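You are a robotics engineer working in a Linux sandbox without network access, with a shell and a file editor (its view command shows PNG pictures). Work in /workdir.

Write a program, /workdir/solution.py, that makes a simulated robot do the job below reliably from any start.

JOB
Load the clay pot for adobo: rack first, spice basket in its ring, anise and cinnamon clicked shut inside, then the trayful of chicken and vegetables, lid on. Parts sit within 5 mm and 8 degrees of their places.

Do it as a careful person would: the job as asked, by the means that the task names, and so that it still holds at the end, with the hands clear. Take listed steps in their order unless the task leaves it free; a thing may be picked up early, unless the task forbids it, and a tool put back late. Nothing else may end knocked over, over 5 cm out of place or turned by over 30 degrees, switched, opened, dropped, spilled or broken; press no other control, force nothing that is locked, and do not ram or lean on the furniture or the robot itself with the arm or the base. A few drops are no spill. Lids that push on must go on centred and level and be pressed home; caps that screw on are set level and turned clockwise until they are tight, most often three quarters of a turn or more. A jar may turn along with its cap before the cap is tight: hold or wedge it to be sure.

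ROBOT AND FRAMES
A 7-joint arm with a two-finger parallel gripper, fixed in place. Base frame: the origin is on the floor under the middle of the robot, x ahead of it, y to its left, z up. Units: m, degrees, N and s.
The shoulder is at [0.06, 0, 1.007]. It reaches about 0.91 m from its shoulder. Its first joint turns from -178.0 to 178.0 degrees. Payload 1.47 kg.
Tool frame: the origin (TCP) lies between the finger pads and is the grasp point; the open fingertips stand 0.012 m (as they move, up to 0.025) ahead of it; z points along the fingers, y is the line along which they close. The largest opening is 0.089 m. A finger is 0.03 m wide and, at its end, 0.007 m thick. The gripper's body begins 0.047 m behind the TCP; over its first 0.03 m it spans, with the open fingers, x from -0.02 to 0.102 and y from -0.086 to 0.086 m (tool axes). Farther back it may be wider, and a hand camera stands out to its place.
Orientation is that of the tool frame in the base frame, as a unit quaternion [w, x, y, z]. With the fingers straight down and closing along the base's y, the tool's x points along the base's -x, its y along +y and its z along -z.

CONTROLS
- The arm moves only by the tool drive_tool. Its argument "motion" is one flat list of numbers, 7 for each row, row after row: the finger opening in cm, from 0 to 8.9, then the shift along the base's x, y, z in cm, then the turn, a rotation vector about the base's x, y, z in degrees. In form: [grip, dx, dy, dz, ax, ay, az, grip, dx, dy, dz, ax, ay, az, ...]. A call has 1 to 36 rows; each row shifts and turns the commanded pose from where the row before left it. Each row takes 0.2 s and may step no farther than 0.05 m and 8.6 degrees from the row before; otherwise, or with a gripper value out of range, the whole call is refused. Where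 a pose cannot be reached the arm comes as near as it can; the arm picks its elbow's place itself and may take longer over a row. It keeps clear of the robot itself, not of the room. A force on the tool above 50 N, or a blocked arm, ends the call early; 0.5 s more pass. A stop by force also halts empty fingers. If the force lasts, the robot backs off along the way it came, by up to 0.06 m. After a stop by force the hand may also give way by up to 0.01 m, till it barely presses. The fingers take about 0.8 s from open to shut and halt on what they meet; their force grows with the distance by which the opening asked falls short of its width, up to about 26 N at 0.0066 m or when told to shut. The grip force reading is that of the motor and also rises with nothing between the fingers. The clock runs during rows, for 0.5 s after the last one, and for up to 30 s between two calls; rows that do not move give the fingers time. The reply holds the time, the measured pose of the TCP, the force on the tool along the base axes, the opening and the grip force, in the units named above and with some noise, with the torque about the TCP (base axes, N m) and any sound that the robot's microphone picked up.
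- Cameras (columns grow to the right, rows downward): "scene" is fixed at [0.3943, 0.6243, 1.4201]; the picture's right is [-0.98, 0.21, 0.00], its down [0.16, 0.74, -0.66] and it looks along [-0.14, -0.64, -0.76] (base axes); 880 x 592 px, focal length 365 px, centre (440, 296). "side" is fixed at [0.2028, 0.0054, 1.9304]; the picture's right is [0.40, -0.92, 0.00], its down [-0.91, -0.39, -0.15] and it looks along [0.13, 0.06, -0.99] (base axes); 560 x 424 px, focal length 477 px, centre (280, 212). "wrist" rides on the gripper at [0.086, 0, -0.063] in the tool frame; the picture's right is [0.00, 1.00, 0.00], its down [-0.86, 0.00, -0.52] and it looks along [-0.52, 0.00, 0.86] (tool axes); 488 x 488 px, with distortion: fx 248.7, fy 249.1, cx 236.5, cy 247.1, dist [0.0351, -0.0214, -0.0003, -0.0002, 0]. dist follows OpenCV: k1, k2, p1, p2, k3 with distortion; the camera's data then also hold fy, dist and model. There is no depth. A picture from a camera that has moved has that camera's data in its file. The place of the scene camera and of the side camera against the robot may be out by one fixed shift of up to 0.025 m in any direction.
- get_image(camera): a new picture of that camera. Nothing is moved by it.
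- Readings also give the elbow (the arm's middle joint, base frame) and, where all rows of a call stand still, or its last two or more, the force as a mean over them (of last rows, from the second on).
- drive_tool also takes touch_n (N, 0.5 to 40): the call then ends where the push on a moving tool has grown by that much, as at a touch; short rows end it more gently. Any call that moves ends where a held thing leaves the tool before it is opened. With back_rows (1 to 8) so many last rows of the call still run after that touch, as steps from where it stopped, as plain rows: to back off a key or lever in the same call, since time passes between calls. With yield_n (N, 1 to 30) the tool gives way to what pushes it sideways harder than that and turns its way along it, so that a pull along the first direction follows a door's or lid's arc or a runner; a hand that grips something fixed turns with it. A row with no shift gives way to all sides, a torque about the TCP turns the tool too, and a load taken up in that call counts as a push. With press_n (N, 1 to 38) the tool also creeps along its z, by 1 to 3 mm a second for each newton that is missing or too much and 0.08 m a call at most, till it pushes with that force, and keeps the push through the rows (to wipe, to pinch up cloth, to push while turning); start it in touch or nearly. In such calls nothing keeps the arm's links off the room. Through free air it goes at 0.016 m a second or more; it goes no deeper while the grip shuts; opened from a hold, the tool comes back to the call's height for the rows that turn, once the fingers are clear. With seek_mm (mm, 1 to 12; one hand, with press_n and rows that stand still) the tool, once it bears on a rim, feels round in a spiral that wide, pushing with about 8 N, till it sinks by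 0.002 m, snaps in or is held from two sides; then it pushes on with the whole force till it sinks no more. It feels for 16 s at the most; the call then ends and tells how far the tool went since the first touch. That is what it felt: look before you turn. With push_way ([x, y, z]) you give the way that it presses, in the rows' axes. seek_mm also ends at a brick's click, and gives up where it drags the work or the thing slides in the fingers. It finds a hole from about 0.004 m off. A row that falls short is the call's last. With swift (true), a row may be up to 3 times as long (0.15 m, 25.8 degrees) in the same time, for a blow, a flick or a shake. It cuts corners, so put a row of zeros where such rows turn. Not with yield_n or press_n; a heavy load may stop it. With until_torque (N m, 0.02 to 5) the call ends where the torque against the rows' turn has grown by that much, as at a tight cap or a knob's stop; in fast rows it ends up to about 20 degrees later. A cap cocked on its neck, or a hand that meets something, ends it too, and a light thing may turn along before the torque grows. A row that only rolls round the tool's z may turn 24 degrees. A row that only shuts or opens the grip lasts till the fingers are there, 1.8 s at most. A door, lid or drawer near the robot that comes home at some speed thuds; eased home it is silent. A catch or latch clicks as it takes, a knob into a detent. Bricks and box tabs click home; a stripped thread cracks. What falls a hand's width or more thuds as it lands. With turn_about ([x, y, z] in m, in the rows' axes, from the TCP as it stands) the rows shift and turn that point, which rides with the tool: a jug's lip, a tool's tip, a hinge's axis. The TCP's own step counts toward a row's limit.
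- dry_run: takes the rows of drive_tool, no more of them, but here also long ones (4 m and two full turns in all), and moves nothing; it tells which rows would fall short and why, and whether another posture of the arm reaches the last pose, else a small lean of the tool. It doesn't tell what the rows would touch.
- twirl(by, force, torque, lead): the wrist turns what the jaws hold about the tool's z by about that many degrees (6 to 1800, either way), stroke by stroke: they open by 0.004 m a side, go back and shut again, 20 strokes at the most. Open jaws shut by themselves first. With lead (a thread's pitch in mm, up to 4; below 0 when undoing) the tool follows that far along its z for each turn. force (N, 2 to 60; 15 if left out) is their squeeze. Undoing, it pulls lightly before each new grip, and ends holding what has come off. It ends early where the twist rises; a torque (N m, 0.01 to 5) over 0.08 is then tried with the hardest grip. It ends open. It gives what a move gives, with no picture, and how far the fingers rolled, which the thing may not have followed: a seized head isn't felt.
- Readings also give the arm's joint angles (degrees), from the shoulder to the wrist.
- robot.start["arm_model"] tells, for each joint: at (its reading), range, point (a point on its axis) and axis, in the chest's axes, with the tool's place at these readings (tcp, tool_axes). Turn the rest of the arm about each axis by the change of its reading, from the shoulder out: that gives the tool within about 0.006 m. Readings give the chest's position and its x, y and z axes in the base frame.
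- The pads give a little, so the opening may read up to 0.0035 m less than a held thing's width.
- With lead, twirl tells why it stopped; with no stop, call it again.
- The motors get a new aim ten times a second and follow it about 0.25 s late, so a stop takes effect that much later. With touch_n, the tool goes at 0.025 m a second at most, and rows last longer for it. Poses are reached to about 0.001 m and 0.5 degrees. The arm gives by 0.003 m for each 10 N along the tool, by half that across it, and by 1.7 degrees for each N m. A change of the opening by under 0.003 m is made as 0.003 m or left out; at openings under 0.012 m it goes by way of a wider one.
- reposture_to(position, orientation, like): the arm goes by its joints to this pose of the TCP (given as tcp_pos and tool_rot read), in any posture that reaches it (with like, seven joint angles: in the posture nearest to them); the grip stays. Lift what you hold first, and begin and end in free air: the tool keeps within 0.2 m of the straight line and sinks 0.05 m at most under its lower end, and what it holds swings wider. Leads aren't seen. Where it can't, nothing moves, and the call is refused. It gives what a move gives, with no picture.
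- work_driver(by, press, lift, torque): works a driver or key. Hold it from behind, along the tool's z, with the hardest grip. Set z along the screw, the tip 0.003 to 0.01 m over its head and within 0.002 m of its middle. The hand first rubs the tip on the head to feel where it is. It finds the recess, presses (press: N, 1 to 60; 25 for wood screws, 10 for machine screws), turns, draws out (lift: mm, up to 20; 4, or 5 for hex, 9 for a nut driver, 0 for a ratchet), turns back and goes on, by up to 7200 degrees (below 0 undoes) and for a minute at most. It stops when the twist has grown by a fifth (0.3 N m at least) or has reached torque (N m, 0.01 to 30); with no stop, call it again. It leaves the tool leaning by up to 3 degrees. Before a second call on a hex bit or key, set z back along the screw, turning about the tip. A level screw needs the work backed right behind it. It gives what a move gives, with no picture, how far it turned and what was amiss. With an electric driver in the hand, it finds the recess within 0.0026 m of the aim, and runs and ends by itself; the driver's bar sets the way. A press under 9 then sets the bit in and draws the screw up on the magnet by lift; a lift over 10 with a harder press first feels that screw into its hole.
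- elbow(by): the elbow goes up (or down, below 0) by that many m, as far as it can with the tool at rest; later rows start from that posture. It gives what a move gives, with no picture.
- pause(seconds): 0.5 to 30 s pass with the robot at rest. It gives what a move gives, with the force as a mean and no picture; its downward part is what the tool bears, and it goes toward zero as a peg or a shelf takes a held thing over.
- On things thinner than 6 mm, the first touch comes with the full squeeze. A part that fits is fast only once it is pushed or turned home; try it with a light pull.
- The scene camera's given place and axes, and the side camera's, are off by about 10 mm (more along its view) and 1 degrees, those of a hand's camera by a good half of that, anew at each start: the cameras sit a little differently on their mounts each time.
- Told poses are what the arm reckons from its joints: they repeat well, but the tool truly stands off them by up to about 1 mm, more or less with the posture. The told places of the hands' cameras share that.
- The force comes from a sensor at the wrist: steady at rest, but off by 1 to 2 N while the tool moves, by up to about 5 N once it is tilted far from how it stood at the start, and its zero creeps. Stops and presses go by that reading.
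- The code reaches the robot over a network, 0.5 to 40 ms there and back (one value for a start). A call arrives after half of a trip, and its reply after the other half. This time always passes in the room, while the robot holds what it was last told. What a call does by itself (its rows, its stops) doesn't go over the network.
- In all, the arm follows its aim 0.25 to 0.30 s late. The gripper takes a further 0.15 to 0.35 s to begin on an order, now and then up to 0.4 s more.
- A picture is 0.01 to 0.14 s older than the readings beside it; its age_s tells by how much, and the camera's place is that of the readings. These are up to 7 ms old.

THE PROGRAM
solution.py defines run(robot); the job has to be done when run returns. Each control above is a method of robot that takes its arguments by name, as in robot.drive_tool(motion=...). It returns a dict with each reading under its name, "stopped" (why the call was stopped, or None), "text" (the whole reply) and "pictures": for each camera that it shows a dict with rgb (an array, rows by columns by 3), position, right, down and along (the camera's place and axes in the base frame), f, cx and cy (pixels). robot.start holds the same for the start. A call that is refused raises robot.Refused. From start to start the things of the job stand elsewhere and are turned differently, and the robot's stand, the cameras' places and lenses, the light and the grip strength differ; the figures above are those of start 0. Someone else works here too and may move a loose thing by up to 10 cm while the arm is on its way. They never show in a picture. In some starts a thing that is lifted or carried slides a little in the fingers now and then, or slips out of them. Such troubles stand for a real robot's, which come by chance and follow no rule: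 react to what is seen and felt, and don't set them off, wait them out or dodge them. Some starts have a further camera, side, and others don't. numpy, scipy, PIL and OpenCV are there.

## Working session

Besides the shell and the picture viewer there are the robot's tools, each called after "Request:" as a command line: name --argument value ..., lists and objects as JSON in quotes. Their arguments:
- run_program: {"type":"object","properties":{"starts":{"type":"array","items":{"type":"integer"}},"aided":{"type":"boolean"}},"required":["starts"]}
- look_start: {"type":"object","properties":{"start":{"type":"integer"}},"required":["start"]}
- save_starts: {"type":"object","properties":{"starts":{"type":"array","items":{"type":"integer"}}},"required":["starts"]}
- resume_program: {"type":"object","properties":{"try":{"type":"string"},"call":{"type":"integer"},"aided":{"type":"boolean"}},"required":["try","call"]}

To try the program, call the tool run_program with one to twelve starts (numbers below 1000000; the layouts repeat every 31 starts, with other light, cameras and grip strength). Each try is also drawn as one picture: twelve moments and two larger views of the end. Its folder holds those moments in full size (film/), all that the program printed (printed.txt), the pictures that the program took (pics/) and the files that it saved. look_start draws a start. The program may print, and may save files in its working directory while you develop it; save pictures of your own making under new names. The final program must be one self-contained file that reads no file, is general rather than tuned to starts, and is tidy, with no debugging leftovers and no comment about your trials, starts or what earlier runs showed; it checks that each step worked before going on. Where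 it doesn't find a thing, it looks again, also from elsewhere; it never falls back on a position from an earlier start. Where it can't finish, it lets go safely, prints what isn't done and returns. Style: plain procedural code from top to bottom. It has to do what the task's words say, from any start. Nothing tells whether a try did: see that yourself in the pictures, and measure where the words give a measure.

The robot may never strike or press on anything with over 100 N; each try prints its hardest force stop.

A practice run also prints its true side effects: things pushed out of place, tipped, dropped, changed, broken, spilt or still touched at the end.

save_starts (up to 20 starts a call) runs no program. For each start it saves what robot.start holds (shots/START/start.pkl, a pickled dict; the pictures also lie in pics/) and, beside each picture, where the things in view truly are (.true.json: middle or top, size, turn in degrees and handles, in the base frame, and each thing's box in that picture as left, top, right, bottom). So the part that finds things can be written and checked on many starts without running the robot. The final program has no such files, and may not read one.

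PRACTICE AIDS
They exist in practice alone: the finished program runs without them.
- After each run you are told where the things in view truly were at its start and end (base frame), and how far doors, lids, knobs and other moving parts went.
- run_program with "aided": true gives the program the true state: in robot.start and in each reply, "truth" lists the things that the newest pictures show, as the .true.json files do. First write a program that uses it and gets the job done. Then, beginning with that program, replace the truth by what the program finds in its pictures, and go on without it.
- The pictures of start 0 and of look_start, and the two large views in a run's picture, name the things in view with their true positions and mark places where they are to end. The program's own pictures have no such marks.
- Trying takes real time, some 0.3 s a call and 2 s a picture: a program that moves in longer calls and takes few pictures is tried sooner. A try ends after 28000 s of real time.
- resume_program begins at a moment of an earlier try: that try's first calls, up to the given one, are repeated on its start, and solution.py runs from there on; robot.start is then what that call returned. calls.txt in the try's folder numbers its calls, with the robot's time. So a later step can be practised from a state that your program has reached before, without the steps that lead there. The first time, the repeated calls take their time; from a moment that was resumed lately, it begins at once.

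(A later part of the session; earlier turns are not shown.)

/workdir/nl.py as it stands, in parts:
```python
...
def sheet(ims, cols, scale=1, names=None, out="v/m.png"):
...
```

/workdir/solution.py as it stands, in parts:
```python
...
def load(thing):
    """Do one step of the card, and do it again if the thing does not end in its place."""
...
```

View /workdir/v/b.png

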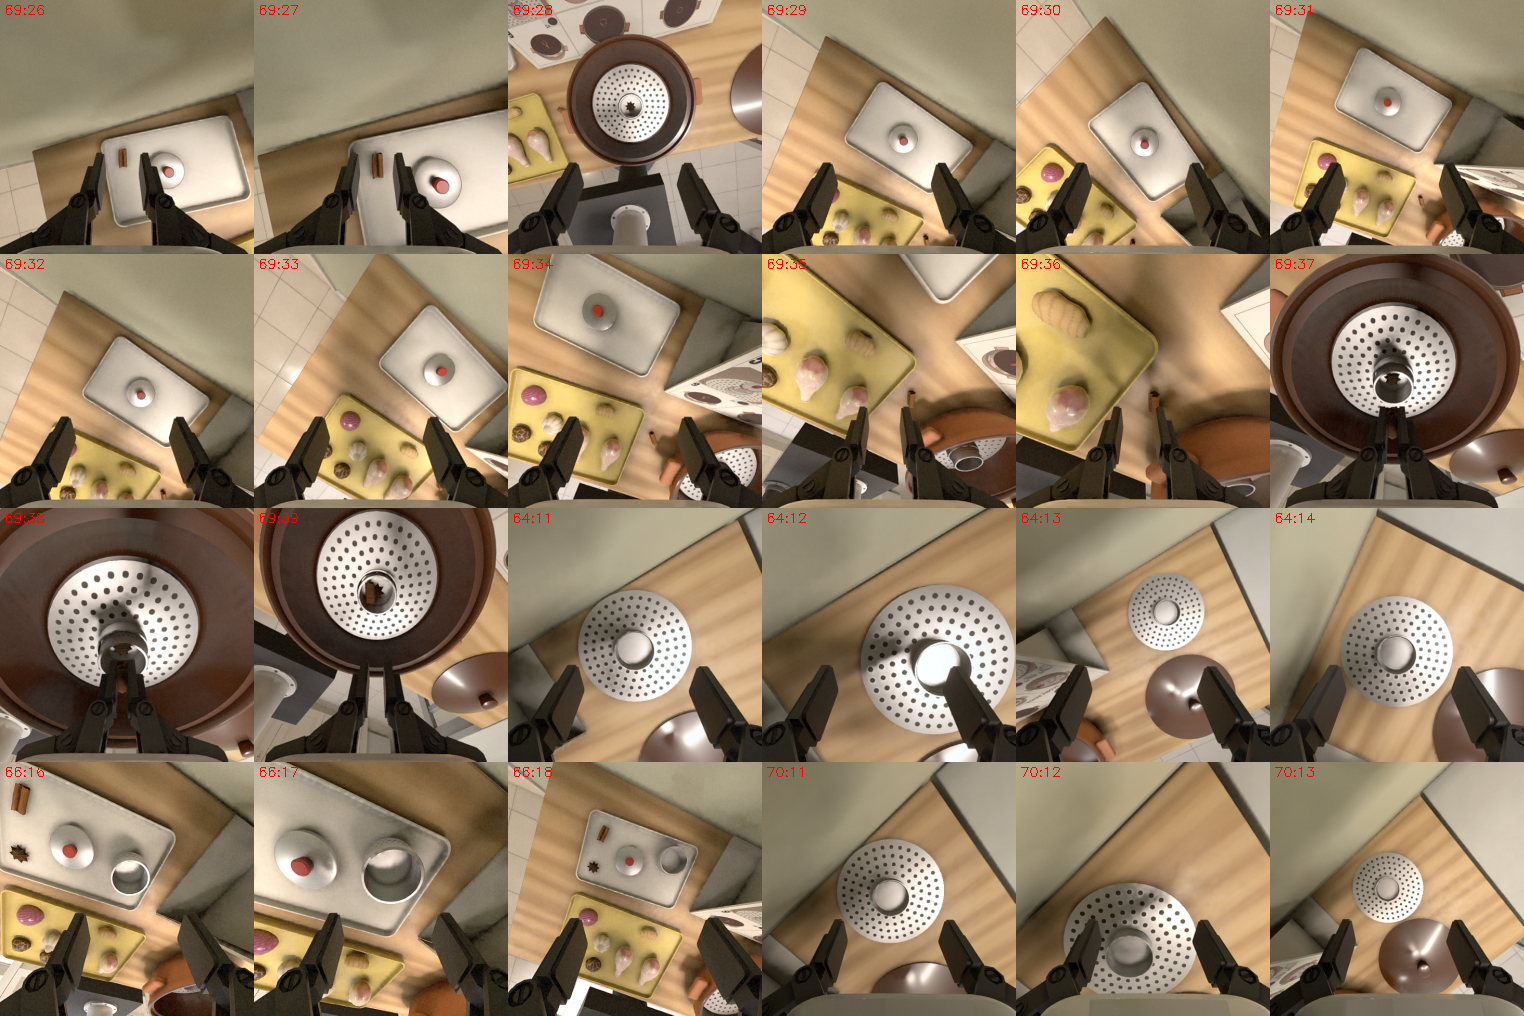

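Request:
run_program --starts '[74,75,76,77,78,79,80,81,82,83,84,85]'

```text
start 74: the program ran to its end; ended at 650 s after 370 calls; force stops 0; side effects: none; picture: runs/030_start74/film.png
truly, at the start (base frame, m): clay pot middle [0.389, 0.269, 0.781], turned -45.0 degrees; braising rack middle [0.86, 0.121, 0.753], turned 133.0 degrees; spice basket middle [0.324, 0.628, 0.763], turned 135.0 degrees; clay pot lid middle [0.585, 0.01, 0.767], turned 129.0 degrees; large star anise middle [0.181, 0.715, 0.748], turned -35.0 degrees; thick cinnamon quill middle [0.235, 0.766, 0.749], turned 134.0 degrees; plump drumstick middle [0.183, 0.414, 0.762], turned 11.0 degrees; plump drumstick middle [0.132, 0.467, 0.762], turned 18.0 degrees; large shiitake cap middle [0.056, 0.482, 0.755], turned -42.0 degrees; large shiitake cap middle [0.022, 0.542, 0.755], turned 28.0 degrees; small garlic head middle [0.106, 0.536, 0.763], turned -42.0 degrees; ginger chunk middle [0.224, 0.519, 0.753], turned -13.0 degrees; red onion half middle [0.097, 0.609, 0.756], turned -12.0 degrees; spice basket lid middle [0.26, 0.691, 0.755], turned 135.0 degrees
truly, at the end (base frame, m): clay pot middle [0.389, 0.269, 0.781], turned -45.0 degrees; braising rack middle [0.389, 0.27, 0.761], turned 124.0 degrees; spice basket middle [0.389, 0.269, 0.774], turned 138.0 degrees; clay pot lid middle [0.389, 0.27, 0.839], turned 127.0 degrees; large star anise middle [0.389, 0.27, 0.763], turned -45.0 degrees; thick cinnamon quill middle [0.388, 0.266, 0.773], turned -20.0 degrees; plump drumstick middle [0.341, 0.235, 0.773], turned -83.0 degrees; plump drumstick middle [0.428, 0.316, 0.773], turned 110.0 degrees; large shiitake cap middle [0.405, 0.204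, 0.766], turned 8.0 degrees; large shiitake cap middle [0.459, 0.264, 0.766], turned 37.0 degrees; small garlic head middle [0.447, 0.223, 0.774], turned -26.0 degrees; ginger chunk middle [0.358, 0.333, 0.764], turned -109.0 degrees; red onion half middle [0.325, 0.297, 0.767], turned -161.0 degrees; spice basket lid middle [0.389, 0.269, 0.798], turned 131.0 degrees; leaflet middle [0.553, 0.433, 0.873], turned -45.0 degrees; yellow tray middle [0.127, 0.5, 0.747], turned -42.0 degrees

start 75: the program ran to its end; ended at 650 s after 372 calls; force stops 0; side effects: none; picture: runs/030_start75/film.png
truly, at the start (base frame, m): clay pot middle [0.411, -0.049, 0.781], turned -90.0 degrees; braising rack middle [0.646, -0.361, 0.753], turned 90.0 degrees; spice basket middle [0.641, 0.247, 0.763], turned 90.0 degrees; clay pot lid middle [0.394, -0.377, 0.767], turned 171.0 degrees; large star anise middle [0.603, 0.41, 0.748], turned -80.0 degrees; thick cinnamon quill middle [0.677, 0.408, 0.749], turned 89.0 degrees; plump drumstick middle [0.385, 0.167, 0.762], turned -37.0 degrees; plump drumstick middle [0.391, 0.24, 0.762], turned -30.0 degrees; large shiitake cap middle [0.351, 0.306, 0.755], turned -90.0 degrees; large shiitake cap middle [0.373, 0.372, 0.755], turned -20.0 degrees; small garlic head middle [0.425, 0.306, 0.763], turned -90.0 degrees; ginger chunk middle [0.491, 0.206, 0.753], turned -61.0 degrees; red onion half middle [0.474, 0.361, 0.756], turned -60.0 degrees; spice basket lid middle [0.641, 0.337, 0.755], turned 90.0 degrees; leaflet middle [0.647, -0.035, 0.873], turned -90.0 degrees; yellow tray middle [0.413, 0.266, 0.747], turned -90.0 degrees
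truly, at the end (base frame, m): clay pot middle [0.411, -0.049, 0.781], turned -90.0 degrees; braising rack middle [0.412, -0.047, 0.761], turned 94.0 degrees; spice basket middle [0.412, -0.047, 0.774], turned 90.0 degrees; clay pot lid middle [0.41, -0.048, 0.839], turned 172.0 degrees; large star anise middle [0.411, -0.046, 0.763], turned -74.0 degrees; thick cinnamon quill middle [0.412, -0.046, 0.773], turned 43.0 degrees; plump drumstick middle [0.47, -0.04, 0.774], turned 146.0 degrees; plump drumstick middle [0.352, -0.036, 0.773], turned -133.0 degrees; large shiitake cap middle [0.374, -0.105, 0.766], turned -26.0 degrees; large shiitake cap middle [0.453, -0.1, 0.766], turned -5.0 degrees; small garlic head middle [0.418, -0.12, 0.774], turned -74.0 degrees; ginger chunk middle [0.432, 0.018, 0.764], turned 5.0 degrees; red onion half middle [0.388, 0.016, 0.767], turned -30.0 degrees; spice basket lid middle [0.412, -0.047, 0.798], turned 93.0 degrees; leaflet middle [0.647, -0.035, 0.873], turned -90.0 degrees; yellow tray middle [0.413, 0.266, 0.747], turned -90.0 degrees

start 76: the program ran to its end; ended at 640 s after 372 calls; force stops 0; side effects: none; picture: runs/030_start76/film.png
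truly, at the start (base frame, m): clay pot middle [0.389, 0.269, 0.781], turned -45.0 degrees; braising rack middle [0.851, 0.129, 0.753], turned 134.0 degrees; spice basket middle [0.348, 0.632, 0.763], turned 141.0 degrees; clay pot lid middle [0.594, 0.038, 0.767], turned 133.0 degrees; large star anise middle [0.198, 0.706, 0.748], turned -29.0 degrees; thick cinnamon quill middle [0.247, 0.762, 0.749], turned 139.0 degrees; plump drumstick middle [0.21, 0.407, 0.762], turned 14.0 degrees; plump drumstick middle [0.157, 0.457, 0.762], turned 21.0 degrees; large shiitake cap middle [0.08, 0.468, 0.755], turned -39.0 degrees; large shiitake cap middle [0.044, 0.526, 0.755], turned 31.0 degrees; small garlic head middle [0.127, 0.525, 0.763], turned -39.0 degrees; ginger chunk middle [0.246, 0.513, 0.753], turned -10.0 degrees; red onion half middle [0.115, 0.597, 0.756], turned -9.0 degrees; spice basket lid middle [0.279, 0.689, 0.755], turned 141.0 degrees
truly, at the end (base frame, m): clay pot middle [0.389, 0.269, 0.781], turned -45.0 degrees; braising rack middle [0.388, 0.267, 0.761], turned 124.0 degrees; spice basket middle [0.388, 0.267, 0.774], turned 143.0 degrees; clay pot lid middle [0.39, 0.27, 0.839], turned 127.0 degrees; large star anise middle [0.387, 0.268, 0.763], turned -20.0 degrees; thick cinnamon quill middle [0.385, 0.268, 0.773], turned 87.0 degrees; plump drumstick middle [0.427, 0.313, 0.773], turned 114.0 degrees; plump drumstick middle [0.336, 0.237, 0.773], turned -86.0 degrees; large shiitake cap middle [0.402, 0.202, 0.766], turned 1.0 degrees; large shiitake cap middle [0.457, 0.261, 0.766], turned 42.0 degrees; small garlic head middle [0.443, 0.218, 0.774], turned -20.0 degrees; ginger chunk middle [0.354, 0.332, 0.764], turned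 51.0 degrees; red onion half middle [0.327, 0.296, 0.767], turned 43.0 degrees; spice basket lid middle [0.388, 0.267, 0.798], turned 136.0 degrees; leaflet middle [0.553, 0.433, 0.873], turned -45.0 degrees; yellow tray middle [0.15, 0.49, 0.747], turned -39.0 degrees

start 77: the program ran to its end; ended at 646 s after 382 calls; force stops 0; side effects: none; picture: runs/030_start77/film.png
truly, at the start (base frame, m): clay pot middle [0.404, 0.033, 0.781], turned -91.0 degrees; braising rack middle [0.649, -0.388, 0.753], turned 90.0 degrees; spice basket middle [0.622, 0.295, 0.763], turned 88.0 degrees; clay pot lid middle [0.415, -0.295, 0.767], turned 90.0 degrees; large star anise middle [0.589, 0.459, 0.748], turned -82.0 degrees; thick cinnamon quill middle [0.663, 0.454, 0.749], turned 87.0 degrees; plump drumstick middle [0.366, 0.274, 0.762], turned -34.0 degrees; plump drumstick middle [0.368, 0.347, 0.762], turned -27.0 degrees; large shiitake cap middle [0.326, 0.412, 0.755], turned -88.0 degrees; large shiitake cap middle [0.346, 0.478, 0.755], turned -18.0 degrees; small garlic head middle [0.4, 0.414, 0.763], turned -88.0 degrees; ginger chunk middle [0.47, 0.317, 0.753], turned -59.0 degrees; red onion half middle [0.446, 0.471, 0.756], turned -58.0 degrees; spice basket lid middle [0.625, 0.385, 0.755], turned 88.0 degrees; leaflet middle [0.647, 0.015, 0.873], turned -90.0 degrees
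truly, at the end (base frame, m): clay pot middle [0.404, 0.032, 0.781], turned -91.0 degrees; braising rack middle [0.405, 0.032, 0.761], turned 88.0 degrees; spice basket middle [0.404, 0.032, 0.774], turned 84.0 degrees; clay pot lid middle [0.406, 0.032, 0.839], turned 85.0 degrees; large star anise middle [0.404, 0.034, 0.763], turned -72.0 degrees; thick cinnamon quill middle [0.402, 0.032, 0.773], turned -53.0 degrees; plump drumstick middle [0.347, 0.044, 0.773], turned -127.0 degrees; plump drumstick middle [0.464, 0.039, 0.773], turned 62.0 degrees; large shiitake cap middle [0.366, -0.026, 0.766], turned -49.0 degrees; large shiitake cap middle [0.449, -0.022, 0.766], turned 12.0 degrees; small garlic head middle [0.408, -0.036, 0.774], turned -82.0 degrees; ginger chunk middle [0.423, 0.096, 0.764], turned 4.0 degrees; red onion half middle [0.379, 0.095, 0.767], turned -33.0 degrees; spice basket lid middle [0.404, 0.032, 0.798], turned 89.0 degrees; leaflet middle [0.647, 0.015, 0.873], turned -90.0 degrees; yellow tray middle [0.389, 0.374, 0.747], turned -88.0 degrees

start 78: the program ran to its end; ended at 785 s after 465 calls; force stops 0; side effects: none; picture: runs/030_start78/film.png
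truly, at the start (base frame, m): clay pot middle [0.46, 0.269, 0.781], turned -45.0 degrees; braising rack middle [0.91, 0.139, 0.753], turned 135.0 degrees; spice basket middle [0.401, 0.621, 0.763], turned 136.0 degrees; clay pot lid middle [0.681, 0.031, 0.767], turned 135.0 degrees; large star anise middle [0.257, 0.707, 0.748], turned -34.0 degrees; thick cinnamon quill middle [0.31, 0.759, 0.749], turned 135.0 degrees; plump drumstick middle [0.238, 0.405, 0.762], turned 6.0 degrees; plump drumstick middle [0.192, 0.462, 0.762], turned 13.0 degrees; large shiitake cap middle [0.118, 0.483, 0.755], turned -47.0 degrees; large shiitake cap middle [0.089, 0.546, 0.755], turned 23.0 degrees; small garlic head middle [0.172, 0.533, 0.763], turned -47.0 degrees; ginger chunk middle [0.288, 0.505, 0.753], turned -18.0 degrees; red onion half middle [0.169, 0.606, 0.756], turned -17.0 degrees; spice basket lid middle [0.336, 0.684, 0.755], turned 136.0 degrees; leaflet middle [0.623, 0.433, 0.873], turned -45.0 degrees
truly, at the end (base frame, m): clay pot middle [0.46, 0.269, 0.781], turned -45.0 degrees; braising rack middle [0.46, 0.268, 0.761], turned 120.0 degrees; spice basket middle [0.459, 0.267, 0.774], turned 140.0 degrees; clay pot lid middle [0.46, 0.271, 0.839], turned 137.0 degrees; large star anise middle [0.46, 0.271, 0.763], turned -19.0 degrees; thick cinnamon quill middle [0.457, 0.269, 0.773], turned 137.0 degrees; plump drumstick middle [0.413, 0.234, 0.773], turned -82.0 degrees; plump drumstick middle [0.496, 0.315, 0.773], turned 109.0 degrees; large shiitake cap middle [0.53, 0.263, 0.766], turned 9.0 degrees; large shiitake cap middle [0.473, 0.199, 0.766], turned 42.0 degrees; small garlic head middle [0.516, 0.22, 0.774], turned -30.0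 degrees; ginger chunk middle [0.43, 0.33, 0.764], turned -125.0 degrees; red onion half middle [0.396, 0.295, 0.767], turned 12.0 degrees; spice basket lid middle [0.459, 0.267, 0.798], turned 134.0 degrees; leaflet middle [0.623, 0.433, 0.873], turned -45.0 degrees; yellow tray middle [0.19, 0.496, 0.747], turned -47.0 degrees

start 79: the program ran to its end; ended at 661 s after 380 calls; force stops 0; side effects: none; picture: runs/030_start79/film.png
truly, at the start (base frame, m): clay pot middle [0.392, 0.249, 0.781], turned -43.0 degrees; braising rack middle [0.859, 0.118, 0.753], turned 135.0 degrees; spice basket middle [0.289, 0.627, 0.763], turned 135.0 degrees; clay pot lid middle [0.64, -0.015, 0.767], turned -51.0 degrees; large star anise middle [0.147, 0.715, 0.748], turned -35.0 degrees; thick cinnamon quill middle [0.2, 0.766, 0.749], turned 134.0 degrees; plump drumstick middle [0.165, 0.422, 0.762], turned 10.0 degrees; plump drumstick middle [0.116, 0.476, 0.762], turned 17.0 degrees; large shiitake cap middle [0.04, 0.493, 0.755], turned -44.0 degrees; large shiitake cap middle [0.008, 0.554, 0.755], turned 26.0 degrees; small garlic head middle [0.091, 0.547, 0.763], turned -44.0 degrees; ginger chunk middle [0.209, 0.525, 0.753], turned -15.0 degrees; red onion half middle [0.085, 0.619, 0.756], turned -14.0 degrees; spice basket lid middle [0.225, 0.69, 0.755], turned 135.0 degrees; leaflet middle [0.553, 0.433, 0.873], turned -45.0 degrees; yellow tray middle [0.112, 0.51, 0.747], turned -44.0 degrees
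truly, at the end (base frame, m): clay pot middle [0.392, 0.249, 0.781], turned -43.0 degrees; braising rack middle [0.391, 0.25, 0.761], turned 125.0 degrees; spice basket middle [0.392, 0.249, 0.774], turned 132.0 degrees; clay pot lid middle [0.394, 0.249, 0.839], turned -53.0 degrees; large star anise middle [0.393, 0.249, 0.763], turned -12.0 degrees; thick cinnamon quill middle [0.389, 0.249, 0.773], turned -9.0 degrees; plump drumstick middle [0.343, 0.216, 0.773], turned -82.0 degrees; plump drumstick middle [0.431, 0.295, 0.773], turned 107.0 degrees; large shiitake cap middle [0.407, 0.182, 0.766], turned 3.0 degrees; large shiitake cap middle [0.462, 0.242, 0.766], turned 51.0 degrees; small garlic head middle [0.446, 0.203, 0.774], turned -26.0 degrees; ginger chunk middle [0.361, 0.317, 0.764], turned -122.0 degrees; red onion half middle [0.329, 0.278, 0.767], turned 15.0 degrees; spice basket lid middle [0.392, 0.249, 0.798], turned 138.0 degrees; leaflet middle [0.553, 0.433, 0.873], turned -45.0 degrees; yellow tray middle [0.112, 0.51, 0.747], turned -44.0 degrees

start 80: the program ran to its end; ended at 651 s after 378 calls; force stops 0; side effects: none; picture: runs/030_start80/film.png
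truly, at the start (base frame, m): clay pot middle [0.404, -0.123, 0.781], turned -92.0 degrees; braising rack middle [0.645, -0.534, 0.753], turned 90.0 degrees; spice basket middle [0.627, 0.141, 0.763], turned 90.0 degrees; clay pot lid middle [0.408, -0.461, 0.767], turned 87.0 degrees; large star anise middle [0.59, 0.305, 0.748], turned -80.0 degrees; thick cinnamon quill middle [0.664, 0.302, 0.749], turned 88.0 degrees; plump drumstick middle [0.391, 0.116, 0.762], turned -36.0 degrees; plump drumstick middle [0.395, 0.189, 0.762], turned -29.0 degrees; large shiitake cap middle [0.355, 0.255, 0.755], turned -90.0 degrees; large shiitake cap middle [0.377, 0.32, 0.755], turned -20.0 degrees; small garlic head middle [0.429, 0.255, 0.763], turned -90.0 degrees; ginger chunk middle [0.495, 0.156, 0.753], turned -61.0 degrees; red onion half middle [0.477, 0.31, 0.756], turned -60.0 degrees; spice basket lid middle [0.628, 0.231, 0.755], turned 90.0 degrees; leaflet middle [0.647, -0.135, 0.873], turned -90.0 degrees
truly, at the end (base frame, m): clay pot middle [0.405, -0.123, 0.781], turned -92.0 degrees; braising rack middle [0.404, -0.124, 0.761], turned 73.0 degrees; spice basket middle [0.404, -0.124, 0.774], turned 85.0 degrees; clay pot lid middle [0.405, -0.123, 0.839], turned 90.0 degrees; large star anise middle [0.404, -0.122, 0.763], turned -69.0 degrees; thick cinnamon quill middle [0.404, -0.122, 0.773], turned -70.0 degrees; plump drumstick middle [0.347, -0.112, 0.773], turned -127.0 degrees; plump drumstick middle [0.464, -0.118, 0.773], turned 62.0 degrees; large shiitake cap middle [0.452, -0.181, 0.766], turned -38.0 degrees; large shiitake cap middle [0.365, -0.182, 0.766], turned -6.0 degrees; small garlic head middle [0.409, -0.195, 0.774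], turned -71.0 degrees; ginger chunk middle [0.428, -0.057, 0.764], turned -165.0 degrees; red onion half middle [0.38, -0.058, 0.767], turned -39.0 degrees; spice basket lid middle [0.404, -0.124, 0.798], turned 87.0 degrees; leaflet middle [0.647, -0.135, 0.873], turned -90.0 degrees; yellow tray middle [0.417, 0.215, 0.747], turned -90.0 degrees

start 81: the program ran to its end; ended at 643 s after 376 calls; force stops 0; side effects: none; picture: runs/030_start81/film.png
truly, at the start (base frame, m): clay pot middle [0.459, 0.058, 0.781], turned -92.0 degrees; braising rack middle [0.692, -0.345, 0.753], turned 90.0 degrees; spice basket middle [0.685, 0.365, 0.763], turned 95.0 degrees; clay pot lid middle [0.453, -0.256, 0.767], turned 87.0 degrees; large star anise middle [0.633, 0.524, 0.748], turned -75.0 degrees; thick cinnamon quill middle [0.707, 0.528, 0.749], turned 94.0 degrees; plump drumstick middle [0.43, 0.294, 0.762], turned -36.0 degrees; plump drumstick middle [0.434, 0.367, 0.762], turned -29.0 degrees; large shiitake cap middle [0.395, 0.433, 0.755], turned -90.0 degrees; large shiitake cap middle [0.416, 0.498, 0.755], turned -20.0 degrees; small garlic head middle [0.468, 0.433, 0.763], turned -90.0 degrees; ginger chunk middle [0.534, 0.333, 0.753], turned -61.0 degrees; red onion half middle [0.516, 0.488, 0.756], turned -60.0 degrees; spice basket lid middle [0.677, 0.454, 0.755], turned 95.0 degrees; leaflet middle [0.697, 0.065, 0.873], turned -90.0 degrees
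truly, at the end (base frame, m): clay pot middle [0.459, 0.058, 0.781], turned -92.0 degrees; braising rack middle [0.461, 0.056, 0.761], turned 90.0 degrees; spice basket middle [0.46, 0.056, 0.774], turned 93.0 degrees; clay pot lid middle [0.461, 0.057, 0.839], turned 89.0 degrees; large star anise middle [0.461, 0.058, 0.763], turned -62.0 degrees; thick cinnamon quill middle [0.462, 0.061, 0.773], turned -68.0 degrees; plump drumstick middle [0.518, 0.065, 0.773], turned 69.0 degrees; plump drumstick middle [0.399, 0.069, 0.773], turned -133.0 degrees; large shiitake cap middle [0.502, 0.005, 0.766], turned 139.0 degrees; large shiitake cap middle [0.418, -0.003, 0.766], turned 5.0 degrees; small garlic head middle [0.466, -0.012, 0.774], turned -86.0 degrees; ginger chunk middle [0.484, 0.122, 0.764], turned -173.0 degrees; red onion half middle [0.435, 0.121, 0.767], turned -31.0 degrees; spice basket lid middle [0.46, 0.056, 0.798], turned 100.0 degrees; leaflet middle [0.697, 0.065, 0.873], turned -90.0 degrees; yellow tray middle [0.456, 0.393, 0.747], turned -90.0 degrees

start 82: the program ran to its end; ended at 645 s after 380 calls; force stops 0; side effects: none; picture: runs/030_start82/film.png
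truly, at the start (base frame, m): clay pot middle [0.456, 0.079, 0.781], turned -93.0 degrees; braising rack middle [0.692, -0.316, 0.753], turned 86.0 degrees; spice basket middle [0.688, 0.343, 0.763], turned 91.0 degrees; clay pot lid middle [0.441, -0.246, 0.767], turned 89.0 degrees; large star anise middle [0.647, 0.505, 0.748], turned -79.0 degrees; thick cinnamon quill middle [0.721, 0.504, 0.749], turned 90.0 degrees; plump drumstick middle [0.427, 0.305, 0.762], turned -35.0 degrees; plump drumstick middle [0.43, 0.378, 0.762], turned -28.0 degrees; large shiitake cap middle [0.388, 0.443, 0.755], turned -88.0 degrees; large shiitake cap middle [0.407, 0.509, 0.755], turned -18.0 degrees; small garlic head middle [0.461, 0.446, 0.763], turned -88.0 degrees; ginger chunk middle [0.531, 0.348, 0.753], turned -59.0 degrees; red onion half middle [0.508, 0.502, 0.756], turned -58.0 degrees; spice basket lid middle [0.686, 0.433, 0.755], turned 91.0 degrees; leaflet middle [0.697, 0.065, 0.873], turned -90.0 degrees
truly, at the end (base frame, m): clay pot middle [0.457, 0.079, 0.781], turned -93.0 degrees; braising rack middle [0.457, 0.08, 0.761], turned 85.0 degrees; spice basket middle [0.457, 0.079, 0.774], turned 93.0 degrees; clay pot lid middle [0.456, 0.08, 0.839], turned 94.0 degrees; large star anise middle [0.458, 0.079, 0.763], turned -57.0 degrees; thick cinnamon quill middle [0.461, 0.079, 0.773], turned -150.0 degrees; plump drumstick middle [0.397, 0.091, 0.774], turned -49.0 degrees; plump drumstick middle [0.517, 0.086, 0.773], turned 65.0 degrees; large shiitake cap middle [0.422, 0.02, 0.766], turned -29.0 degrees; large shiitake cap middle [0.504, 0.026, 0.766], turned -1.0 degrees; small garlic head middle [0.465, 0.009, 0.774], turned -79.0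 degrees; ginger chunk middle [0.482, 0.146, 0.764], turned -159.0 degrees; red onion half middle [0.433, 0.145, 0.767], turned 143.0 degrees; spice basket lid middle [0.457, 0.079, 0.798], turned 86.0 degrees; leaflet middle [0.697, 0.065, 0.873], turned -90.0 degrees; yellow tray middle [0.45, 0.406, 0.747], turned -88.0 degrees

start 83: the program ran to its end; ended at 634 s after 370 calls; force stops 0; side effects: none; picture: runs/030_start83/film.png
truly, at the start (base frame, m): clay pot middle [0.465, 0.015, 0.781], turned -90.0 degrees; braising rack middle [0.686, -0.421, 0.753], turned 90.0 degrees; spice basket middle [0.686, 0.312, 0.763], turned 91.0 degrees; clay pot lid middle [0.441, -0.305, 0.767], turned 89.0 degrees; large star anise middle [0.646, 0.474, 0.748], turned -79.0 degrees; thick cinnamon quill middle [0.72, 0.473, 0.749], turned 89.0 degrees; plump drumstick middle [0.429, 0.251, 0.762], turned -38.0 degrees; plump drumstick middle [0.436, 0.324, 0.762], turned -31.0 degrees; large shiitake cap middle [0.398, 0.391, 0.755], turned -92.0 degrees; large shiitake cap middle [0.422, 0.456, 0.755], turned -22.0 degrees; small garlic head middle [0.472, 0.389, 0.763], turned -92.0 degrees; ginger chunk middle [0.535, 0.287, 0.753], turned -63.0 degrees; red onion half middle [0.522, 0.442, 0.756], turned -62.0 degrees; spice basket lid middle [0.685, 0.402, 0.755], turned 91.0 degrees; yellow tray middle [0.459, 0.349, 0.747], turned -92.0 degrees
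truly, at the end (base frame, m): clay pot middle [0.465, 0.015, 0.781], turned -90.0 degrees; braising rack middle [0.465, 0.015, 0.761], turned 86.0 degrees; spice basket middle [0.465, 0.015, 0.774], turned 87.0 degrees; clay pot lid middle [0.467, 0.015, 0.839], turned 89.0 degrees; large star anise middle [0.465, 0.015, 0.763], turned -74.0 degrees; thick cinnamon quill middle [0.463, 0.016, 0.773], turned 26.0 degrees; plump drumstick middle [0.524, 0.022, 0.773], turned 69.0 degrees; plump drumstick middle [0.405, 0.029, 0.773], turned -134.0 degrees; large shiitake cap middle [0.513, -0.037, 0.766], turned -27.0 degrees; large shiitake cap middle [0.426, -0.043, 0.766], turned -10.0 degrees; small garlic head middle [0.471, -0.056, 0.774], turned -78.0 degrees; ginger chunk middle [0.484, 0.086, 0.764], turned 4.0 degrees; red onion half middle [0.44, 0.08, 0.767], turned -35.0 degrees; spice basket lid middle [0.465, 0.015, 0.798], turned 90.0 degrees; leaflet middle [0.697, 0.015, 0.873], turned -90.0 degrees; yellow tray middle [0.459, 0.349, 0.747], turned -92.0 degrees

start 84: the program ran to its end; ended at 674 s after 394 calls; force stops 0; side effects: none; picture: runs/030_start84/film.png
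truly, at the start (base frame, m): clay pot middle [0.457, 0.03, 0.781], turned -90.0 degrees; braising rack middle [0.692, -0.395, 0.753], turned 90.0 degrees; spice basket middle [0.669, 0.299, 0.763], turned 88.0 degrees; clay pot lid middle [0.446, -0.373, 0.767], turned -87.0 degrees; large star anise middle [0.636, 0.463, 0.748], turned -82.0 degrees; thick cinnamon quill middle [0.71, 0.459, 0.749], turned 87.0 degrees; plump drumstick middle [0.415, 0.268, 0.762], turned -34.0 degrees; plump drumstick middle [0.416, 0.341, 0.762], turned -27.0 degrees; large shiitake cap middle [0.373, 0.406, 0.755], turned -87.0 degrees; large shiitake cap middle [0.392, 0.472, 0.755], turned -17.0 degrees; small garlic head middle [0.447, 0.409, 0.763], turned -87.0 degrees; ginger chunk middle [0.517, 0.313, 0.753], turned -58.0 degrees; red onion half middle [0.492, 0.466, 0.756], turned -57.0 degrees; spice basket lid middle [0.672, 0.389, 0.755], turned 88.0 degrees; leaflet middle [0.697, 0.015, 0.873], turned -90.0 degrees; yellow tray middle [0.437, 0.368, 0.747], turned -87.0 degrees
truly, at the end (base frame, m): clay pot middle [0.457, 0.03, 0.781], turned -91.0 degrees; braising rack middle [0.456, 0.03, 0.761], turned 84.0 degrees; spice basket middle [0.455, 0.029, 0.774], turned 85.0 degrees; clay pot lid middle [0.456, 0.028, 0.839], turned -86.0 degrees; large star anise middle [0.455, 0.031, 0.763], turned -59.0 degrees; thick cinnamon quill middle [0.452, 0.027, 0.773], turned 5.0 degrees; plump drumstick middle [0.399, 0.043, 0.773], turned -129.0 degrees; plump drumstick middle [0.516, 0.038, 0.773], turned 65.0 degrees; large shiitake cap middle [0.503, -0.023, 0.766], turned -34.0 degrees; large shiitake cap middle [0.415, -0.027, 0.766], turned -17.0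 degrees; small garlic head middle [0.463, -0.042, 0.774], turned -76.0 degrees; ginger chunk middle [0.477, 0.1, 0.764], turned 7.0 degrees; red onion half middle [0.432, 0.094, 0.767], turned 147.0 degrees; spice basket lid middle [0.455, 0.029, 0.798], turned 86.0 degrees; leaflet middle [0.697, 0.015, 0.873], turned -90.0 degrees; yellow tray middle [0.436, 0.369, 0.747], turned -87.0 degrees

start 85: the program ran to its end; ended at 623 s after 370 calls; force stops 0; side effects: none; picture: runs/030_start85/film.png
truly, at the start (base frame, m): clay pot middle [0.458, 0.059, 0.781], turned -89.0 degrees; braising rack middle [0.694, -0.314, 0.753], turned 88.0 degrees; spice basket middle [0.7, 0.339, 0.763], turned 89.0 degrees; clay pot lid middle [0.437, -0.261, 0.767], turned -83.0 degrees; large star anise middle [0.664, 0.503, 0.748], turned -81.0 degrees; thick cinnamon quill middle [0.738, 0.5, 0.749], turned 88.0 degrees; plump drumstick middle [0.422, 0.305, 0.762], turned -37.0 degrees; plump drumstick middle [0.427, 0.378, 0.762], turned -30.0 degrees; large shiitake cap middle [0.388, 0.444, 0.755], turned -90.0 degrees; large shiitake cap middle [0.41, 0.51, 0.755], turned -20.0 degrees; small garlic head middle [0.461, 0.444, 0.763], turned -90.0 degrees; ginger chunk middle [0.527, 0.344, 0.753], turned -61.0 degrees; red onion half middle [0.51, 0.499, 0.756], turned -60.0 degrees; spice basket lid middle [0.701, 0.429, 0.755], turned 89.0 degrees; leaflet middle [0.697, 0.065, 0.873], turned -90.0 degrees
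truly, at the end (base frame, m): clay pot middle [0.458, 0.059, 0.781], turned -89.0 degrees; braising rack middle [0.46, 0.061, 0.761], turned 93.0 degrees; spice basket middle [0.46, 0.061, 0.774], turned 90.0 degrees; clay pot lid middle [0.459, 0.059, 0.839], turned -81.0 degrees; large star anise middle [0.46, 0.061, 0.763], turned -78.0 degrees; thick cinnamon quill middle [0.462, 0.061, 0.775], turned -119.0 degrees; plump drumstick middle [0.515, 0.067, 0.774], turned 148.0 degrees; plump drumstick middle [0.397, 0.068, 0.773], turned -133.0 degrees; large shiitake cap middle [0.419, 0.001, 0.766], turned -33.0 degrees; large shiitake cap middle [0.502, 0.007, 0.766], turned 6.0 degrees; small garlic head middle [0.461, -0.01, 0.774], turned -87.0 degrees; ginger chunk middle [0.475, 0.125, 0.764], turned -4.0 degrees; red onion half middle [0.431, 0.123, 0.767], turned -31.0 degrees; spice basket lid middle [0.46, 0.061, 0.798], turned 94.0 degrees; leaflet middle [0.697, 0.065, 0.873], turned -90.0 degrees; yellow tray middle [0.449, 0.404, 0.747], turned -90.0 degrees
```

```bash
cd /workdir && for n in $(seq 74 85); do echo "$n: printed [$(cat runs/030_start$n/printed.txt | tr -d '\n' | cut -c1-300)] pics $(ls runs/030_start$n/pics | grep -c wrist.png) same: $(cmp runs/030_start$n/solution.py solution.py && echo yes)"; done
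python3 - <<'E'
import glob,json
for s in range(74,86):
    fs=sorted(glob.glob(f'/workdir/runs/030_start{s}/pics/*_wrist.json'))
    if len(fs)!=77:
        P=[json.load(open(f))['position'] for f in fs]
        print(s,len(fs),' '.join('%d:%s'%(k,','.join('%d'%(100*x) for x in p)) for k,p in enumerate(P) if k>=11 and p[2]>0.995))
E
```

```text
74: printed [] pics 77 same: yes
75: printed [] pics 77 same: yes
76: printed [] pics 77 same: yes
77: printed [] pics 80 same: yes
78: printed [] pics 94 same: yes
79: printed [] pics 79 same: yes
80: printed [] pics 77 same: yes
81: printed [] pics 79 same: yes
82: printed [] pics 79 same: yes
83: printed [] pics 77 same: yes
84: printed [] pics 81 same: yes
85: printed [] pics 77 same: yes
77 80 30:39,3,100 33:63,37,104
78 94 12:33,-15,108 13:67,3,108 14:47,27,108 15:81,-10,108 16:23,46,108 17:81,18,108 26:46,27,107 27:85,12,107 32:43,27,101 47:46,26,100
79 79 15:39,24,100 30:39,25,99 32:23,69,104
81 79 30:43,7,101 32:68,44,104
82 79 30:43,8,101
84 81 13:46,2,107 14:70,-40,108 34:45,2,100
```

```bash
cd /workdir && python3 - <<'E'
from nl import *
import glob
def mk(spec,out,cols,sc):
    ims=[];names=[]
    for s,ks in spec:
        fs=sorted(glob.glob(f'runs/030_start{s}/pics/*_wrist.png'))
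        for k in ks:
            i=cv2.imread(fs[k])[...,::-1].astype(np.float32)
            ims.append(np.uint8(255*np.clip(i/np.percentile(i,99),0,1)**0.7)); names.append(f'{s}:{k}')
    sheet(ims,cols,sc,names,out=out)
mk(((78,list(range(9,33))),),'v/a.png',6,0.5)
mk(((77,(31,32,33,34)),(79,(31,32,33)),(81,(31,32,33)),(84,(11,12,13,14,15,16))),'v/b.png',6,0.5)
import json
for s in (82,):
    fs=sorted(glob.glob(f'/workdir/runs/030_start{s}/pics/*_wrist.json'))
    print(s,' '.join('%d:%s'%(k,','.join('%d'%(100*x) for x in json.load(open(f))['position'])) for k,f in enumerate(fs) if k>=9))
E
```

```text
82 9:69,42,104 10:46,41,104 11:75,-37,93 12:75,-37,87 13:51,1,93 14:51,1,86 15:48,5,97 16:73,41,95 17:73,41,89 18:49,15,95 19:49,15,89 20:47,10,97 21:69,55,95 22:69,54,89 23:50,12,95 24:50,12,91 25:47,9,99 26:73,50,97 27:73,50,91 28:47,7,97 29:47,7,93 30:43,8,101 31:74,47,96 32:74,47,90 33:51,11,96 34:51,11,91 35:52,11,95 36:51,11,91 37:52,11,90 38:47,9,98 39:48,38,93 40:48,38,87 41:51,14,93 42:51,14,87 43:51,12,97 44:48,30,93 45:48,29,87 46:38,3,93 47:38,3,87 48:39,5,97 49:43,59,93 50:42,59,87 51:49,11,93 52:49,11,86 53:50,6,97 54:46,49,93 55:46,49,87 56:41,10,93 57:41,10,86 58:41,5,97 59:56,56,93 60:56,56,87 61:40,6,93 62:40,6,86 63:42,11,97 64:52,43,93 65:52,43,87 66:56,14,93 67:56,14,86 68:51,14,97 69:51,51,93 70:51,51,87 71:51,7,93 72:51,7,87 73:48,3,97 74:51,-29,95 75:51,-29,89 76:53,3,96 77:53,3,94 78:48,6,97
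```

View /workdir/v/a.png

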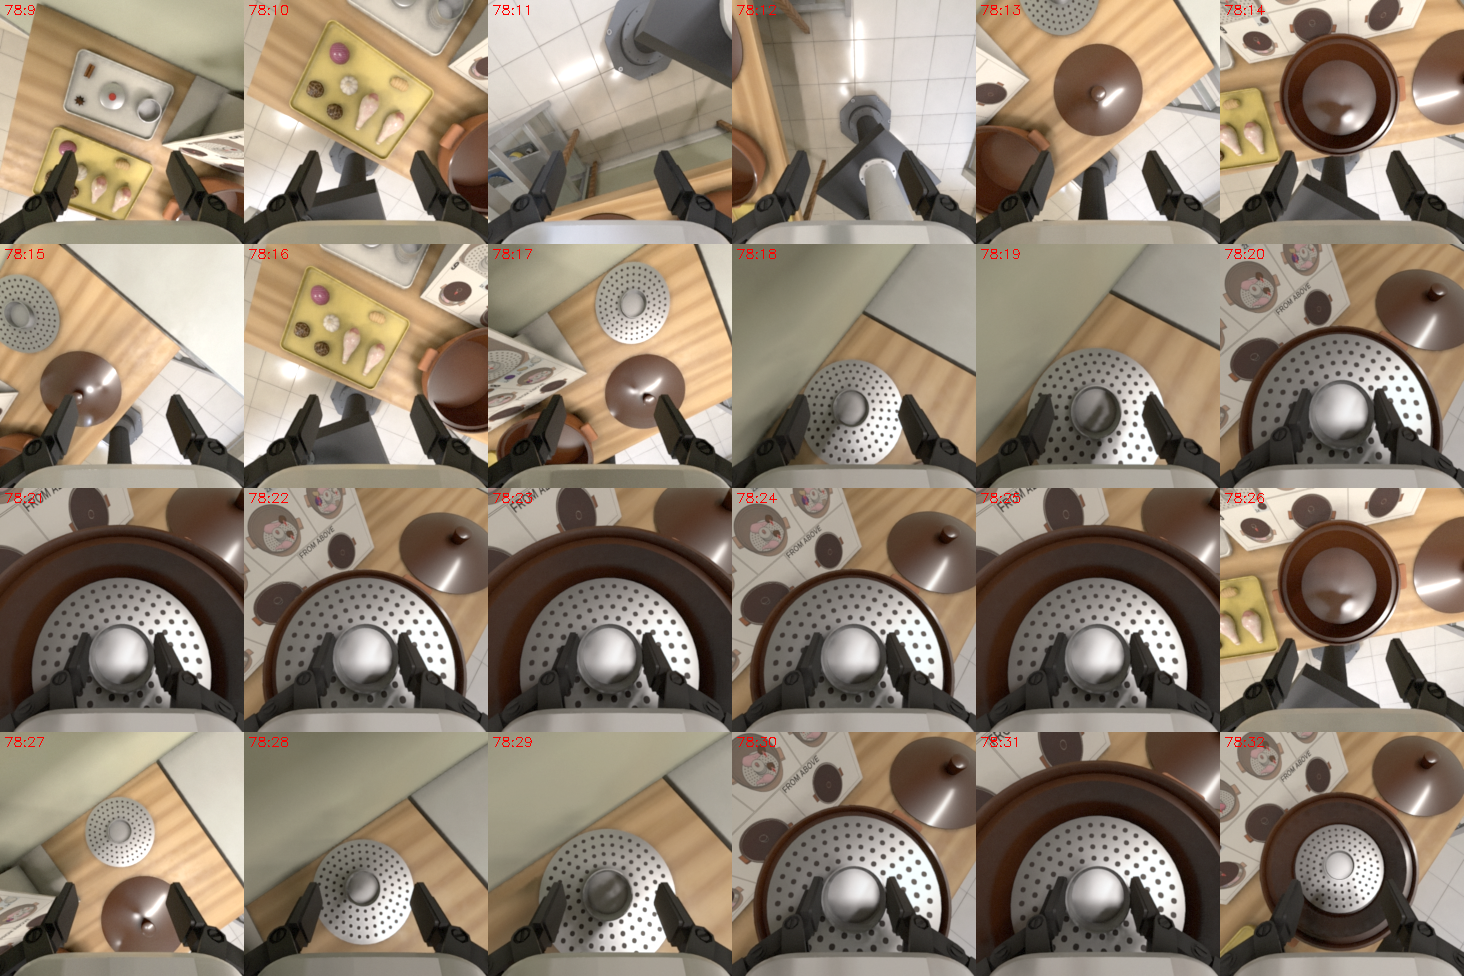

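View /workdir/v/b.png

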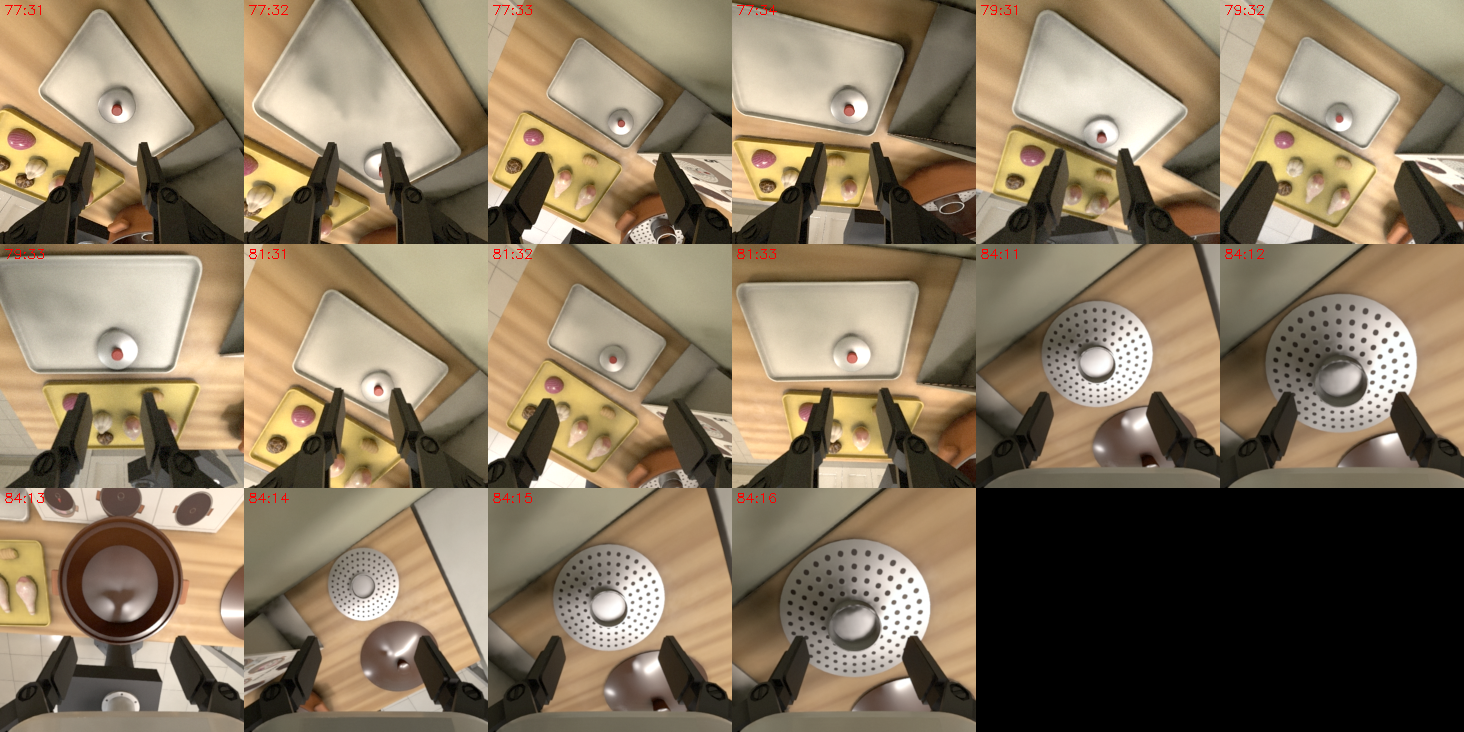

